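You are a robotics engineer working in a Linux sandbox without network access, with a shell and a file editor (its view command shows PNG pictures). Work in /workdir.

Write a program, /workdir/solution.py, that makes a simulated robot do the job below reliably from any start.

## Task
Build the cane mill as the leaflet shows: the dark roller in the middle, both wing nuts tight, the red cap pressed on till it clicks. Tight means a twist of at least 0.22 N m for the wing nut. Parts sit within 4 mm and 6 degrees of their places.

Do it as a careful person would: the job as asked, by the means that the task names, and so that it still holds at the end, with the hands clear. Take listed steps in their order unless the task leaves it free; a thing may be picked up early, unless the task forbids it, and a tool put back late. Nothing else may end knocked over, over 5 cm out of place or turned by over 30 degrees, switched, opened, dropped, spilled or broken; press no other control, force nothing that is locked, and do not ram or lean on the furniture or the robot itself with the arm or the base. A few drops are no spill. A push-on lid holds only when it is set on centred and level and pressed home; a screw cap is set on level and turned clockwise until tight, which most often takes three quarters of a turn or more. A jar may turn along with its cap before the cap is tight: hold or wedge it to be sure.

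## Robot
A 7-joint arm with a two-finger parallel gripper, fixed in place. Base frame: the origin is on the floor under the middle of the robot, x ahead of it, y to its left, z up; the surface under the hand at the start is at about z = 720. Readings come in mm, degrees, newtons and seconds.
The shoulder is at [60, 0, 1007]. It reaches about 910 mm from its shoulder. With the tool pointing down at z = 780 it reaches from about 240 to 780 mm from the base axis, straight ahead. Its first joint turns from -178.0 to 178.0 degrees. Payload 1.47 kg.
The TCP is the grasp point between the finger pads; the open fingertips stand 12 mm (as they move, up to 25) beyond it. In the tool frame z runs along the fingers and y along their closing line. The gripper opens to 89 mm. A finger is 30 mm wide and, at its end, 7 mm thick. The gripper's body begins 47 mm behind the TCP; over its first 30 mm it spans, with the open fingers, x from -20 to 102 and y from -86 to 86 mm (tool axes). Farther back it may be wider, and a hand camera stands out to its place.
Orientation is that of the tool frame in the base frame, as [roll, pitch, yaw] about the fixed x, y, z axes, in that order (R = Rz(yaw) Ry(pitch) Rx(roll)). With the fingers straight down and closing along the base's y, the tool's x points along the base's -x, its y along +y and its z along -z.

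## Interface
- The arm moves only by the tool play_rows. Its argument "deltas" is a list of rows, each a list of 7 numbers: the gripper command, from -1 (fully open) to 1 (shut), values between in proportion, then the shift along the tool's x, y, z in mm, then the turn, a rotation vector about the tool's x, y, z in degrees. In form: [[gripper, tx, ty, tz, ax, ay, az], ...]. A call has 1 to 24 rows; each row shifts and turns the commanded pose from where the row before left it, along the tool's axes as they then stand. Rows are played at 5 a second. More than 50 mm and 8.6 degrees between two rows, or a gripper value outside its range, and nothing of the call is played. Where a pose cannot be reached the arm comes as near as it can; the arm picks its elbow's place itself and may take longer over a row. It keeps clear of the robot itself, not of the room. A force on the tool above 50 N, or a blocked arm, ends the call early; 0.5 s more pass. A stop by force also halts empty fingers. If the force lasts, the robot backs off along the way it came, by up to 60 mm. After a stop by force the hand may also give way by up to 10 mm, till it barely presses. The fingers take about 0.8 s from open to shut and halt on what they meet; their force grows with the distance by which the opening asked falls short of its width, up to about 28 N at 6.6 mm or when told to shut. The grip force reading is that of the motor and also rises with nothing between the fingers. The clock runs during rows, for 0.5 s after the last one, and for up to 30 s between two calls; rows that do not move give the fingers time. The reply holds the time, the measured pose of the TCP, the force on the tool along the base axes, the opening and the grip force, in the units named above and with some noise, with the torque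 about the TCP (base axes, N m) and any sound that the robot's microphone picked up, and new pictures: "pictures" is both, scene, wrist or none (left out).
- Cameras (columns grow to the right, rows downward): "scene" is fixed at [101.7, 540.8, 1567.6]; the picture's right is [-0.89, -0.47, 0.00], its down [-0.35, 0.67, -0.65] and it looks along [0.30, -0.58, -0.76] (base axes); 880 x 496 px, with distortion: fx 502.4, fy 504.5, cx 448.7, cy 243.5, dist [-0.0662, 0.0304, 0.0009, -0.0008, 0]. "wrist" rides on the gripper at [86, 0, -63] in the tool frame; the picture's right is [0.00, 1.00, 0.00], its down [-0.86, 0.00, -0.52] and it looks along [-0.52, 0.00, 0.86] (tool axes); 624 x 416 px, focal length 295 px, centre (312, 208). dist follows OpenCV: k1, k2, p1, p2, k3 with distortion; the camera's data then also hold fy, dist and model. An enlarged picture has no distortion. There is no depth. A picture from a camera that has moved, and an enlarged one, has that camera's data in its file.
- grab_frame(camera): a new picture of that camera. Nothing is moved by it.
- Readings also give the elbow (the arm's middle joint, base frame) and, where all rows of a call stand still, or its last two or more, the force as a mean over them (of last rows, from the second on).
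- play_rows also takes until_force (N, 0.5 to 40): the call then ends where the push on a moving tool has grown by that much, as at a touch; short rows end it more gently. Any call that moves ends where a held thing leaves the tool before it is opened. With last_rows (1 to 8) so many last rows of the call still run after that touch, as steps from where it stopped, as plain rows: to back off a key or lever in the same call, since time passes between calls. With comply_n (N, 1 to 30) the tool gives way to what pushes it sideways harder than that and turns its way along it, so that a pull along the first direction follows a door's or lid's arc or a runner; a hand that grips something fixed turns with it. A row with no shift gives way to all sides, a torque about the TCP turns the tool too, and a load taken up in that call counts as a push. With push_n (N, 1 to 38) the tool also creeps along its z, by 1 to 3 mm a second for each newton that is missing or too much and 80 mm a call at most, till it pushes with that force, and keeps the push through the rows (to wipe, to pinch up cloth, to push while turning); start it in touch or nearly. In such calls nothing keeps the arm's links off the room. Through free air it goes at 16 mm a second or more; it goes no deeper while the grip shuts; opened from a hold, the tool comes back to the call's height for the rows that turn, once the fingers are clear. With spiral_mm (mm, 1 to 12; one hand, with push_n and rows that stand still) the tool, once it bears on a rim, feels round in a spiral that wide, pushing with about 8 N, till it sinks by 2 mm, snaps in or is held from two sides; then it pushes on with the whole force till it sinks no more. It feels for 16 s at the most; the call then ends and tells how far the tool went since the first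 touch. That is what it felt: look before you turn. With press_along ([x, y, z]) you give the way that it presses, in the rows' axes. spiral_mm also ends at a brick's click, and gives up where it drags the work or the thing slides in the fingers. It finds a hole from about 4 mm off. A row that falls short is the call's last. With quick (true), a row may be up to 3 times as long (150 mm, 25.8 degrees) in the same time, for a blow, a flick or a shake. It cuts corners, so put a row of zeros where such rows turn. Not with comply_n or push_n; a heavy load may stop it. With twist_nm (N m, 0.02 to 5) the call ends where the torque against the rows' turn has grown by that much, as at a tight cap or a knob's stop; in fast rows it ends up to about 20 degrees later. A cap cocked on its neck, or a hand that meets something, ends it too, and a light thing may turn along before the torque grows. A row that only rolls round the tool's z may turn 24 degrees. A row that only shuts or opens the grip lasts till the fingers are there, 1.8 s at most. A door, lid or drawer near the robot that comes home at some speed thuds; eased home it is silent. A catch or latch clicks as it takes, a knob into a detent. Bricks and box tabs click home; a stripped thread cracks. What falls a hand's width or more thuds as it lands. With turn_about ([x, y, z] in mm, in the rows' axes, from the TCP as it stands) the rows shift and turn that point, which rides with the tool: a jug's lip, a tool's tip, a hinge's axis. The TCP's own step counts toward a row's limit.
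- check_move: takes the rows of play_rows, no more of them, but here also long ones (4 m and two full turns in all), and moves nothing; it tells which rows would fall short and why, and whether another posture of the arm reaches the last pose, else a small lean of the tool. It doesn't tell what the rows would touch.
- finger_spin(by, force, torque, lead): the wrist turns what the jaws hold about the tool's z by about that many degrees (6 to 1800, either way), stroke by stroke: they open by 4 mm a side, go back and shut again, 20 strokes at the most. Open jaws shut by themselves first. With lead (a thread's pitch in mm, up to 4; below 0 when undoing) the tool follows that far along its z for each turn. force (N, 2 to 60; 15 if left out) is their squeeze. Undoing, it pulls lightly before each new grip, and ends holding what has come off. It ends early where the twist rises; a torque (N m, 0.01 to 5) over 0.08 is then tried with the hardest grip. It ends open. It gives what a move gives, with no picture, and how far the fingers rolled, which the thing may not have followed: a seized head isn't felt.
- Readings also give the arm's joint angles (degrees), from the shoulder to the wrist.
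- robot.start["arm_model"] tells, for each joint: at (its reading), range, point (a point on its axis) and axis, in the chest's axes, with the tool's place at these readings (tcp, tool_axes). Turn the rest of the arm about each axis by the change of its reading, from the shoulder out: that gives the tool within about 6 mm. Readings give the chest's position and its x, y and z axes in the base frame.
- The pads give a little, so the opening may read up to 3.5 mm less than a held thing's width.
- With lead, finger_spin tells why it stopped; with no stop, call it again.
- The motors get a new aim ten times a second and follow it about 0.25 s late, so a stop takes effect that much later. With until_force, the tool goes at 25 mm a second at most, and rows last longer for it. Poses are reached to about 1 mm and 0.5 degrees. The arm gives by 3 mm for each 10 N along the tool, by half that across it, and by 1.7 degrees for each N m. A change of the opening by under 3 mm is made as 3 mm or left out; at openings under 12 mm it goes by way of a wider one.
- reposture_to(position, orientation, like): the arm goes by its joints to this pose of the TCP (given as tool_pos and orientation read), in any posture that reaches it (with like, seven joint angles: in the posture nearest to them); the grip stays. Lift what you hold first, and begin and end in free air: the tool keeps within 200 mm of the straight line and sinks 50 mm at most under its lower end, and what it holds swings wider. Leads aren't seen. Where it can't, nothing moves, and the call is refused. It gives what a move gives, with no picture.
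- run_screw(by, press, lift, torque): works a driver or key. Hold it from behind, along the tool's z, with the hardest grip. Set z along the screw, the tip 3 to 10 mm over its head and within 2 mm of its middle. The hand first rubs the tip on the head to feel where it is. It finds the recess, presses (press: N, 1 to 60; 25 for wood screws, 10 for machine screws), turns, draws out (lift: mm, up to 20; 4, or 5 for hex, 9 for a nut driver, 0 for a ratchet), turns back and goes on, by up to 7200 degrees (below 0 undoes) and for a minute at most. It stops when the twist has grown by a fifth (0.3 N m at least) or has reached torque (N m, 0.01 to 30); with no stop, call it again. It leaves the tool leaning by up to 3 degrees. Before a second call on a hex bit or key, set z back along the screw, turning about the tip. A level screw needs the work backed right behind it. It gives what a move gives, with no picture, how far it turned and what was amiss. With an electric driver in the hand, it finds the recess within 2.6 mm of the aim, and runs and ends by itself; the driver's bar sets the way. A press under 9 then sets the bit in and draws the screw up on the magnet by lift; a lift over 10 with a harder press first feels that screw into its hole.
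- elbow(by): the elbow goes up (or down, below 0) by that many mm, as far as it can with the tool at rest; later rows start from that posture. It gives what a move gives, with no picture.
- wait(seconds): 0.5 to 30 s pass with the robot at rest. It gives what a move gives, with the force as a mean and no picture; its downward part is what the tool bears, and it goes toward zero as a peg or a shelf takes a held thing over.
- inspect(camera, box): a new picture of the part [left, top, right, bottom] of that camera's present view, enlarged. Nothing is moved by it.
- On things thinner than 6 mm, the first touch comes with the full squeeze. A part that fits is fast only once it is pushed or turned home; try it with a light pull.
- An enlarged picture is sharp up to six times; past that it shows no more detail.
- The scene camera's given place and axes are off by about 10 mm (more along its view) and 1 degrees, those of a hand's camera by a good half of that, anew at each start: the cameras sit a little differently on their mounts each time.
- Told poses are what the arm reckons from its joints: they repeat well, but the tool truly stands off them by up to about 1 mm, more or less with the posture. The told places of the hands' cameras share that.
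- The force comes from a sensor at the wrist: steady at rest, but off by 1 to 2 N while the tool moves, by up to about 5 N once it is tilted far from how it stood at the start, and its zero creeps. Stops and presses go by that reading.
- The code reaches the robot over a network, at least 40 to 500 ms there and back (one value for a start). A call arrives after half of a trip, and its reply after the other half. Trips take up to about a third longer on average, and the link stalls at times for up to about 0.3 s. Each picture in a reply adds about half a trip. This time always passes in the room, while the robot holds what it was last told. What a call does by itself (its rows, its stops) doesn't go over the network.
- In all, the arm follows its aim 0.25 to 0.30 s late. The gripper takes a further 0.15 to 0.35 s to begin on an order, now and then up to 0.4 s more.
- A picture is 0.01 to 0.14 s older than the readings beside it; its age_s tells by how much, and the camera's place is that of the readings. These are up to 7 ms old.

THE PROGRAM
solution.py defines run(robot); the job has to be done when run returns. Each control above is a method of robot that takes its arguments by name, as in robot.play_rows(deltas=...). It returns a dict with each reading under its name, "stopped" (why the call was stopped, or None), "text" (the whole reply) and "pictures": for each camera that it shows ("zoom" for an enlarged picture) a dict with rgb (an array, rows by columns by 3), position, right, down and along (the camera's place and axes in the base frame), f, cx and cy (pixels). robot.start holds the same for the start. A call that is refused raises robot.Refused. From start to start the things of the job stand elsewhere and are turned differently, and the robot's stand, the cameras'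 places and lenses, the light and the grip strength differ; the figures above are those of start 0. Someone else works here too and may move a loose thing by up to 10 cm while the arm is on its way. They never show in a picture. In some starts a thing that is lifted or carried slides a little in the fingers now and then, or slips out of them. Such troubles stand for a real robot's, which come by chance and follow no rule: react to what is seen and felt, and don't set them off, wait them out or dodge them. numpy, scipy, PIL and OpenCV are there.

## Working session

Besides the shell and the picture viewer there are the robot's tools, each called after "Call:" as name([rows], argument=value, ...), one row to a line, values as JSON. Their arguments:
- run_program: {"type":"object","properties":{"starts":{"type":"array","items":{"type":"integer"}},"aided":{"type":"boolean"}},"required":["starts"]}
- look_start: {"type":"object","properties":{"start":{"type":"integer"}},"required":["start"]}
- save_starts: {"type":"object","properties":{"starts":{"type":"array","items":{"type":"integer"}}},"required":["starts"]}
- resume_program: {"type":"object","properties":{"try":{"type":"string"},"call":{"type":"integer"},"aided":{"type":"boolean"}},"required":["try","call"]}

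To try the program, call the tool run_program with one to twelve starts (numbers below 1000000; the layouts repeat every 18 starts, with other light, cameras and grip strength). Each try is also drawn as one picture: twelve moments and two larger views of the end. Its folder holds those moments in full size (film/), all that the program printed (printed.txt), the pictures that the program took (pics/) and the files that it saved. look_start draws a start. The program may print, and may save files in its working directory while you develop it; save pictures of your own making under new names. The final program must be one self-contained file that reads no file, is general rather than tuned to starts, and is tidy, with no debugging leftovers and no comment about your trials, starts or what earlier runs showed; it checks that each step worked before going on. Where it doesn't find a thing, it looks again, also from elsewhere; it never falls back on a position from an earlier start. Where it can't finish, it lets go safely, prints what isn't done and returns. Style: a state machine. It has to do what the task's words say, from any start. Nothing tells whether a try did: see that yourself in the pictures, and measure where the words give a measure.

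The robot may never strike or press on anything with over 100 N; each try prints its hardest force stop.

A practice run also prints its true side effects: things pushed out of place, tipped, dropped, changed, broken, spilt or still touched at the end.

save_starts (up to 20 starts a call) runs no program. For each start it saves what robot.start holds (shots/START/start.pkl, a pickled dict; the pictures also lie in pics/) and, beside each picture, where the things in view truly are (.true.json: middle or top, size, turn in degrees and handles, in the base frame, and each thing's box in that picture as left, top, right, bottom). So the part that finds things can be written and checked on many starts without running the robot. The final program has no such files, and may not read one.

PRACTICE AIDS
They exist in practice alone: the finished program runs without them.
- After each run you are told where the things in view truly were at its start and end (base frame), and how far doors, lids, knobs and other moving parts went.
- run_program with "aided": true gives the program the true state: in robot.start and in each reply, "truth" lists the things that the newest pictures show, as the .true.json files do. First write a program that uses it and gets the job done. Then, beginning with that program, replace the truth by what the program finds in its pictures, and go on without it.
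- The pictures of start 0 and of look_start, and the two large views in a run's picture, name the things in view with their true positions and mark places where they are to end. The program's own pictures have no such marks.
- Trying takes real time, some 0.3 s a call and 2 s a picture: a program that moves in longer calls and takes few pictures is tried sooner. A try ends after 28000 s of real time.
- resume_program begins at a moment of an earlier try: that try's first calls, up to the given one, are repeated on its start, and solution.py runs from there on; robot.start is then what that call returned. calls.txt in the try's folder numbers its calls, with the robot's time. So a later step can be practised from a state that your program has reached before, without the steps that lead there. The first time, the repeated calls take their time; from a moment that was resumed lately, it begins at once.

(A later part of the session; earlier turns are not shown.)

```bash
cd /workdir; cat runs/051_start119/fly.txt | head -100
```

```text
0 [532. 748.  -0.  -0.  88.] -> [457. 750.  60.   6.  -6.] q0 [-129, 31, -3, 114, 3, 35, 86]  track True end [-68, 51, -29, 153, -12, -82, 20] ez 1156  drop [-69, 56, -27, 150, -10, -85, 21]  up [-58, -16, -39, 167, -6, -33, -8] 
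1 [456. 747.  57.   5.  -5.] -> [478. 756.  -3.  -0.  -2.] q0 [-129, 48, 12, 152, -7, -75, -13]  track True end [-116, 21, 3, 124, -2, 38, -1] ez 1262  drop [-115, 24, 3, 124, -2, 35, 0]  up [-112, 4, 0, 111, 0, 68, -2] 
2 [514. 746.   2.   4. 115.] -> [469. 750. -33.  -3.  -6.] q0 [-109, 28, -2, 120, 10, 30, 106]  track True end [-123, 42, 13, 91, -10, 81, 2] ez 1190  drop [-124, 45, 14, 91, -12, 79, 3]  up [-123, 30, 14, 76, -8, 108, 0] 
4 [318. 756. -12. -56. 102.] -> [514. 750. -33.   2.   3.] q0 [-108, 27, 3, 132, -45, 72, 164]  track True end [-111, 54, 28, 74, -18, 90, 14] ez 1141  drop [-111, 56, 29, 74, -20, 88, 14]  up [-108, 45, 30, 56, -14, 116, 12] 
5 [466. 748.  57.  -4.   4.] -> [502. 757. -33.   2.   3.] q0 [-95, 48, -13, 151, 5, -74, 13]  track True end [-113, 47, 0, 79, 1, 87, 2] ez 1167  drop [-113, 49, 0, 79, 2, 84, 2]  up [-112, 38, 0, 62, 2, 113, 2] 
6 [345. 750.  14.  55. -76.] -> [490. 750. -33.   0.   0.] q0 [-144, 23, -3, 142, 68, 63, -164]  track True end [-97, 46, -12, 83, 7, 84, -5] ez 1174  drop [-97, 48, -12, 84, 8, 82, -5]  up [-97, 35, -13, 68, 5, 111, -4] 
7 [ 387.  745.    0.    0. -131.] -> [460. 749.  60.  -0.   0.] q0 [-123, 12, -4, 146, 2, 22, -133]  track True end [-126, 50, 29, 154, 3, -79, -25] ez 1158  drop [-126, 56, 28, 151, 1, -81, -26]  up [-141, -15, 38, 166, -19, -36, 19] 
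9 [620. 750.   7.  57. -83.] -> [481. 767. -33.   4.   6.] q0 [-133, 58, 1, 78, 58, 73, -134]  track True end [-88, 46, -29, 86, 20, 87, -8] ez 1178  drop [-89, 48, -29, 86, 21, 85, -8]  up [-89, 36, -32, 71, 16, 111, -5] 
10 [680. 745.  -0.  -0.  20.] -> [460. 749.  60.  -6.   6.] q0 [-120, 58, -3, 66, 3, 56, 18]  track True end [-89, 45, -7, 154, 10, -77, 10] ez 1178  drop [-89, 50, -7, 151, 10, -79, 10]  up [-81, -10, -9, 164, 30, -37, -16] 
11 [457. 749.  56.  -3.   8.] -> [478. 756.  -3.  -0.  -5.] q0 [-90, 48, -18, 153, 2, -73, 22]  track True end [-125, 21, 13, 124, -8, 38, 0] ez 1262  drop [-124, 24, 12, 124, -8, 36, 1]  up [-122, 4, 10, 111, -1, 68, -4] 
12 [ 474.  745.    0.    0. -153.] -> [460. 749.  60.   2.  -2.] q0 [-101, 24, -11, 127, 9, 29, -159]  track True end [-158, 60, 44, 154, 1, -78, -43] ez 1120  drop [-157, 64, 40, 151, -2, -79, -43]  up [-150, -13, 29, 165, -22, -37, 18] 
14 [451. 750.  54.  18. -18.] -> [490. 750. -33.  -2.  -3.] q0 [-144, 47, 6, 151, -30, -70, -15]  track True end [-97, 46, -9, 84, 4, 84, -6] ez 1175  drop [-97, 48, -9, 84, 5, 82, -6]  up [-97, 35, -10, 68, 3, 111, -6] 
15 [290. 745.  -0.  -0.   2.] -> [460. 749.  60.   3.  -3.] q0 [-125, -1, -7, 166, -1, 16, 3]  track True end [-94, 45, -1, 154, -6, -78, -1] ez 1179  drop [-94, 50, -1, 151, -6, -81, -1]  up [-94, -12, -4, 166, -13, -35, 6] 
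16 [821. 763.  31. -10.  18.] -> [507. 763.  27.  20. -36.] q0 [-105, 73, -10, 48, -6, 29, 29]  track True end [-175, 33, 54, 141, -5, -3, -49] ez 1236  drop [-170, 36, 49, 140, -6, -6, -50]  up [-170, 36, 49, 140, -6, -6, -50] NOWAY
17 [607. 745.   0.  -0. -65.] -> [460. 749.  60.  -0.   0.] q0 [-127, 43, -2, 93, 3, 44, -67]  track True end [-114, 47, 18, 154, 2, -79, -15] ez 1171  drop [-114, 52, 18, 151, 1, -81, -16]  up [-120, -13, 21, 166, -10, -35, 10] 
18 [294. 745.  -0.   0. 114.] -> [460. 749.  60.  -0.   0.] q0 [-115, 0, -4, 165, 1, 16, 114]  track True end [-99, 45, -6, 154, -1, -79, 4] ez 1177  drop [-99, 50, -6, 151, 0, -81, 5]  up [-94, -12, -10, 166, 4, -35, -4] 
19 [ 585.  770.  -17.   -8. -161.] -> [518. 788. -44.  -7.  -9.] q0 [-127, 50, -1, 73, -7, 74, -155]  track True end [-84, 66, -18, 45, 8, 115, -13] ez 1079  drop [-84, 68, -18, 45, 8, 113, -13]  up [-80, 44, -21, 56, 4, 126, -15] 
20 [786. 752.  24. -23.  45.] -> [488. 752.  33.   2.  -3.] q0 [-119, 71, -5, 50, -31, 42, 72]  track True end [-78, 24, -28, 146, -36, -25, 31] ez 1257  drop [-78, 29, -29, 145, -33, -29, 30]  up [-136, -17, 40, 143, 32, 20, -28] 
21 [286. 745.  -0.  -0.  23.] -> [460. 749.  60.   6.  -6.] q0 [-119, -2, -6, 166, 0, 15, 23]  track True end [-94, 46, -11, 153, -11, -79, 5] ez 1175  drop [-94, 51, -11, 150, -10, -82, 5]  up [-90, -12, -19, 166, -19, -35, 5] 
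22 [488. 745.  -0.   0. 131.] -> [480. 749.  60.   7.  -7.] q0 [-110, 25, -3, 125, 3, 30, 129]  track True end [-89, 50, -29, 149, -14, -78, 20] ez 1159  drop [-90, 55, -27, 146, -13, -81, 20]  up [-77, -10, -42, 162, -16, -34, 0] 
23 [843. 756.  36.  -0.  26.] -> [ 557.  756.  -32.   16. -128.] q0 [-116, 80, -4, 38, 6, 26, 24]  track True end [-127, 67, 33, 52, -14, 99, -123] ez 1082  drop [-126, 69, 33, 52, -14, 98, -123]  up [-123, 57, 33, 34, -8, 125, -120] 
24 [846. 758.  37.   3.  26.] -> [555. 759. -34. -12. 133.] q0 [-117, 81, -3, 37, 12, 26, 18]  track True end [-89, 66, -28, 51, 12, 101, 129] ez 1083  drop [-89, 68, -28, 50, 12, 99, 129]  up [-78, 34, -33, 74, 3, 110, 128] 
25 [548. 752.  24.  23. 138.] -> [541. 786.  57.  -3.   3.] q0 [-113, 29, -2, 121, 77, 24, 65]  track True end [-106, 34, -4, 145, 4, -56, 3] ez 1220  drop [-106, 39, -5, 143, 4, -58, 4]  up [-98, 1, -9, 149, 15, -27, -8] 
27 [570. 754.   4.  -2. -11.] -> [500. 752.  16. -12.  37.] q0 [-128, 34, -4, 109, 0, 33, -11]  track True end [-74, 20, -18, 134, -31, 13, 69] ez 1265  drop [-72, 24, -19, 134, -32, 10, 71]  up [-72, -5, -16, 126, -21, 45, 54] 
28 [ 404.  749.  -10.   56. -100.] -> [407. 786. -33.   2.   3.] q0 [-136, 36, -2, 117, 48, 74, -157]  track True end [-94, 29, -19, 108, 9, 79, -5] ez 1241  drop [-94, 31, -19, 108, 10, 76, -5]  up [-91, 17, -23, 96, 6, 102, -2] 
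29 [401. 754.   1.  33.  79.] -> [369. 781.  56.  13. -13.] q0 [-125, 18, -1, 136, 49, 45, 24]  track True end [-112, 37, -15, 170, -26, -84, -4] ez 1212  drop [-112, 44, -13, 167, -24, -88, -4]  up [-110, -33, -33, 174, -68, -23, 28] 
30 [ 497.  753.   22.  -19. -144.] -> [496. 748.  57.  -6.   6.] q0 [-99, 23, -12, 131, -73, 15, -72]  track True end [-115, 42, 9, 148, 12, -68, -4] ez 1190  drop [-115, 47, 8, 146, 11, -70, -4]  up [-112, -6, 10, 157, 27, -29, -14] 
32 [458. 745.  -0.   0. 111.] -> [460. 749.  60.  -0.   0.] q0 [-114, 21, -3, 131, 3, 27, 109]  track True end [-81, 49, -25, 154, -3, -79, 21] ez 1163  drop [-82, 54, -24, 151, -1, -81, 22]  up [-69, -14, -32, 166, 15, -36, -16] 
33 [376. 745.  -0.   0. 163.] -> [480. 749.  60.   3.  -3.] q0 [-93, 11, -3, 149, 1, 21, 162]  track True end [-140, 45, 9, 151, -4, -74, -9] ez 1178  drop [-139, 50, 8, 148, -5, -77, -9]  up [-143, -8, 9, 162, -16, -35, 9] 
35 [174. 750.  -1. -33. -88.] -> [481. 757.  22. -16.  37.] q0 [-73, -10, 9, 174, -43, 42, -22]  track True end [-112, 17, -20, 137, -63, 12, 99] ez 1273  drop [-110, 22, -23, 136, -69, 9, 106]  up [-114, -10, -12, 134, -32, 40, 64] 
36 [494. 751.  -2. -15. -84.] -> [464. 751.  17.  18. -46.] q0 [-101, 28, -6, 119, -20, 38, -62]  track True end [-134, 16, 20, 139, 55, 16, -101] ez 1275  drop [-135, 20, 22, 138, 60, 13, -106]  up [-136, -11, 16, 133, 32, 47, -74] 
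37 [459. 752.  -3.  23.  84.] -> [463. 754.  17.  18. -46.] q0 [-119, 25, 0, 124, 34, 43, 48]  track True end [-138, 16, 24, 139, 52, 16, -99] ez 1276  drop [-142, 21, 28, 138, 54, 12, -102]  up [-142, -12, 21, 133, 34, 48, -75] 
38 [ 460.  750.   18.  -20. -132.] -> [485. 747. -44. -41. 137.] q0 [-100, 19, -10, 137, -70, 19, -62]  track True end [-77, 71, -38, 62, 1, 105, 138] ez 1063  drop [-78, 74, -38, 60, 2, 104, 139]  up [-75, 56, -44, 57, -8, 122, 128] 
39 [467. 751.  -2.   7. 136.] -> [464. 753.  35.  -0.   0.] q0 [-111, 23, -3, 127, 14, 33, 122]  track True end [-94, 20, -21, 154, -15, -29, 15] ez 1264  drop [-93, 26, -22, 153, -16, -34, 18]  up [-130, -20, 21, 150, 21, 15, -16] 
40 [282. 745.   0.  -0. -64.] -> [460. 749.  60.   3.  -3.] q0 [-124, -2, -9, 167, -2, 15, -63]  track True end [-92, 44, -3, 154, -6, -78, 0] ez 1179  drop [-92, 50, -2, 151, -5, -81, 0]  up [-90, -12, -7, 166, -11, -35, 3] 
41 [357. 750.  44.  11. -14.] -> [482. 756. -15.  -1.  -3.] q0 [-139, 36, 2, 170, -22, -67, -15]  track True end [-104, 28, 1, 110, -1, 57, -2] ez 1240  drop [-104, 31, 0, 110, -1, 54, -2]  up [-104, 14, 1, 96, -1, 84, -2] 
42 [468. 747.  56.  12. -12.] -> [478. 756.  -3.  -0.  -7.] q0 [-130, 47, 6, 150, -20, -71, -12]  track True end [-147, 26, 36, 123, -24, 41, 10] ez 1253  drop [-145, 28, 34, 123, -26, 39, 12]  up [-152, 5, 42, 112, -4, 68, -4] 
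43 [431. 750. -23. -52. 114.] -> [490. 750. -33.  -3.  -6.] q0 [-89, 44, -4, 102, -36, 82, 154]  track True end [-128, 48, 24, 83, -17, 86, 7] ez 1167  drop [-129, 51, 24, 83, -19, 84, 8]  up [-127, 37, 26, 68, -13, 112, 4] 
44 [288. 745.   0.   0. -91.] -> [460. 749.  60.   6.  -6.] q0 [-123, -2, -10, 166, -1, 15, -91]  track True end [-76, 48, -21, 153, -12, -80, 13] ez 1167  drop [-77, 53, -20, 150, -10, -83, 14]  up [-69, -13, -30, 166, -13, -34, -1] 
45 [771. 750.  20.   1.  -2.] -> [467. 750.  16.  12. -36.] q0 [-115, 65, -1, 59, 2, 36, -3]  track True end [-148, 19, 38, 143, 14, 8, -56] ez 1271  drop [-145, 23, 34, 142, 13, 4, -56]  up [-151, -13, 37, 132, 29, 47, -60] 
46 [ 235.  745.    0.    0. -163.] -> [460. 749.  60.   6.  -6.] q0 [-110, -10, -8, 176, -6, 14, -159]  track True end [-115, 45, 1, 154, -10, -78, -5] ez 1179  drop [-114, 50, 1, 151, -10, -80, -5]  up [-114, -10, -4, 165, -25, -36, 11] 
48 [ 585.  770.  -18.   -8. -160.] -> [537. 788. -39.  22.  30.] q0 [-129, 51, -1, 73, -6, 75, -155]  track True end [-94, 67, -15, 43, 27, 114, 18] ez 1075  drop [-94, 69, -15, 44, 28, 112, 17]  up [-90, 39, -18, 64, 24, 122, 18] 
51 [352. 756. -14. -55. 104.] -> [494. 750. -33.  -3.  -6.] q0 [-89, 31, -4, 125, -41, 73, 160]  track True end [-121, 48, 21, 82, -16, 86, 5] ez 1166  drop [-120, 50, 20, 82, -16, 84, 5]  up [-119, 37, 22, 66, -12, 112, 2] 
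52 [445. 748.  57.   6.  -6.] -> [482. 757. -33.  -3.  -6.] q0 [-132, 49, 13, 154, -9, -77, -16]  track True end [-116, 43, 8, 86, -7, 84, -1] ez 1185  drop [-116, 45, 7, 87, -7, 81, -1]  up [-115, 32, 7, 72, -5, 109, -3] 
55 [500. 752. -29.  16.  29.] -> [445. 766.  57.   4.  -4.] q0 [-116, 47, -2, 85, 14, 80, 16]  track True end [-115, 37, -1, 159, -7, -74, -1] ez 1208  drop [-114, 43, -1, 156, -7, -77, -1]  up [-112, -17, -8, 168, -17, -28, 7] 
56 [533. 752.  10.  44. -78.] -> [556. 788. -32. -32. -44.] q0 [-134, 37, 1, 110, 59, 54, -138]  track True end [-83, 65, -24, 51, -5, 102, -40] ez 1089  drop [-83, 66, -24, 52, -5, 100, -39]  up [-83, 56, -27, 38, -10, 122, -48] 
57 [533. 754.  18.  44. -81.] -> [556. 788. -32. -32. -44.] q0 [-133, 34, -1, 116, 71, 51, -153]  track True end [-82, 65, -26, 51, -4, 102, -41] ez 1088  drop [-83, 67, -26, 51, -4, 101, -40]  up [-83, 56, -29, 39, -8, 122, -49] 
59 [ 579.  754.    9.  -32. -100.] -> [541. 786.  57.   0.  -0.] q0 [-95, 38, -5, 104, -46, 44, -54]  track True end [-123, 34, 9, 145, 3, -56, -6] ez 1219  drop [-123, 39, 8, 143, 2, -59, -6]  up [-122, 0, 7, 150, 0, -27, 0] 
64 [471. 766. -19.   8.  41.] -> [470. 777.  -2. -57.  92.] q0 [-120, 31, -4, 108, 10, 61, 31]  track True end [-70, 34, -12, 112, -47, 71, 144] ez 1220  drop [-70, 38, -12, 111, -47, 69, 145]  up [-67, 16, -14, 109, -47, 87, 130] 
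65 [ 574.  753.   25.  -22. -139.] -> [421. 786.  57.   0.   0.] q0 [-90, 33, -15, 118, -66, 16, -72]  track True end [-119, 31, 1, 166, 0, -74, -1] ez 1230  drop [-119, 38, 0, 163, 0, -78, 0]  up [-120, -24, 1, 173, -1, -26, 1] 
67 [325. 745.  -0.  -0.  46.] -> [440. 749.  60.  -6.   6.] q0 [-116, 4, -7, 159, 2, 17, 45]  track True end [-83, 46, -10, 157, 10, -80, 13] ez 1174  drop [-84, 52, -10, 154, 10, -82, 14]  up [-75, -14, -11, 168, 34, -37, -20] 
68 [ 446.  745.    0.    0. -145.] -> [440. 749.  60.  -6.   6.] q0 [-121, 20, -10, 134, 8, 27, -150]  track True end [-101, 47, 14, 156, 11, -83, -7] ez 1170  drop [-100, 52, 13, 153, 10, -86, -7]  up [-102, -16, 19, 170, 18, -34, -3] 
69 [823. 758.  43.  38. -41.] -> [439. 758.  57.  -6.   6.] q0 [-140, 77, 3, 45, 72, 39, -102]  track True end [-72, 40, -14, 159, 9, -74, 14] ez 1197  drop [-72, 46, -13, 156, 9, -77, 15]  up [-65, -17, -10, 166, 42, -32, -27] 
70 [361. 750.  44.  -9.  11.] -> [512. 770. -35. -28. -39.] q0 [-67, 46, -40, 171, 2, -65, 42]  track True end [-103, 56, 16, 68, -31, 101, -18] ez 1131  drop [-104, 58, 18, 68, -32, 100, -17]  up [-101, 47, 17, 51, -32, 125, -28] 
71 [426. 757.   2. -17. -42.] -> [452. 750.  57.   6.  -6.] q0 [-119, 16, -2, 137, -34, 31, -7]  track True end [-88, 42, -16, 156, -13, -75, 8] ez 1189  drop [-88, 48, -15, 153, -12, -78, 8]  up [-84, -17, -23, 166, -18, -27, 3] 
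72 [326. 745.  -0.   0. 165.] -> [460. 749.  60.   6.  -6.] q0 [-118, 4, -4, 159, 0, 17, 164]  track True end [-81, 50, -26, 152, -12, -82, 17] ez 1161  drop [-82, 55, -24, 150, -10, -84, 18]  up [-72, -14, -36, 166, -9, -34, -5] 
74 [507. 746.   4.  -1.  13.] -> [470. 750. -21. -26. 129.] q0 [-106, 26, -4, 124, 2, 25, 13]  track True end [-74, 40, -34, 104, -1, 66, 137] ez 1203  drop [-76, 42, -32, 104, -1, 63, 137]  up [-70, 24, -40, 93, -9, 91, 134] 
75 [463. 745.  -0.   0. 129.] -> [460. 749.  60.   2.  -2.] q0 [-107, 22, -4, 130, 4, 28, 127]  track True end [-90, 49, -24, 153, -5, -80, 18] ez 1165  drop [-91, 54, -22, 150, -4, -82, 19]  up [-80, -14, -31, 166, 6, -35, -12] 
76 [495. 745.   0.  -0. -55.] -> [460. 749.  60.   2.  -2.] q0 [-101, 26, -8, 123, 6, 31, -59]  track True end [-149, 52, 32, 154, 0, -78, -28] ez 1154  drop [-148, 56, 29, 151, -2, -80, -29]  up [-148, -13, 25, 166, -21, -36, 17] 
77 [435. 750. -33. -46. 126.] -> [490. 750. -33.   0.   0.] q0 [-94, 49, -4, 92, -28, 89, 156]  track True end [-131, 50, 29, 83, -18, 87, 12] ez 1161  drop [-130, 52, 28, 83, -19, 85, 12]  up [-130, 38, 33, 67, -14, 112, 11] 
78 [ 302.  745.    0.    0. -111.] -> [460. 749.  60.  -0.   0.] q0 [-124, 1, -8, 163, 0, 16, -110]  track True end [-106, 46, 13, 154, 2, -78, -11] ez 1175  drop [-105, 51, 12, 151, 1, -81, -11]  up [-108, -12, 14, 166, -6, -34, 6] 
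79 [420. 748.  58.  -4.   4.] -> [498. 750. -10.   1.   3.] q0 [-89, 52, -17, 157, 7, -83, 20]  track True end [-119, 29, 8, 112, -4, 50, 6] ez 1239  drop [-120, 31, 9, 112, -5, 47, 6]  up [-121, 13, 10, 98, -2, 78, 4] 
81 [ 383.  750.   20.  -26. -127.] -> [458. 756.  30.   0. -20.] q0 [-116, 11, -3, 149, -86, 28, -38]  track True end [-94, 15, -4, 154, -7, -18, -14] ez 1276  drop [-90, 21, -9, 152, -10, -23, -11]  up [-122, -22, 26, 147, 21, 25, -35] 
```

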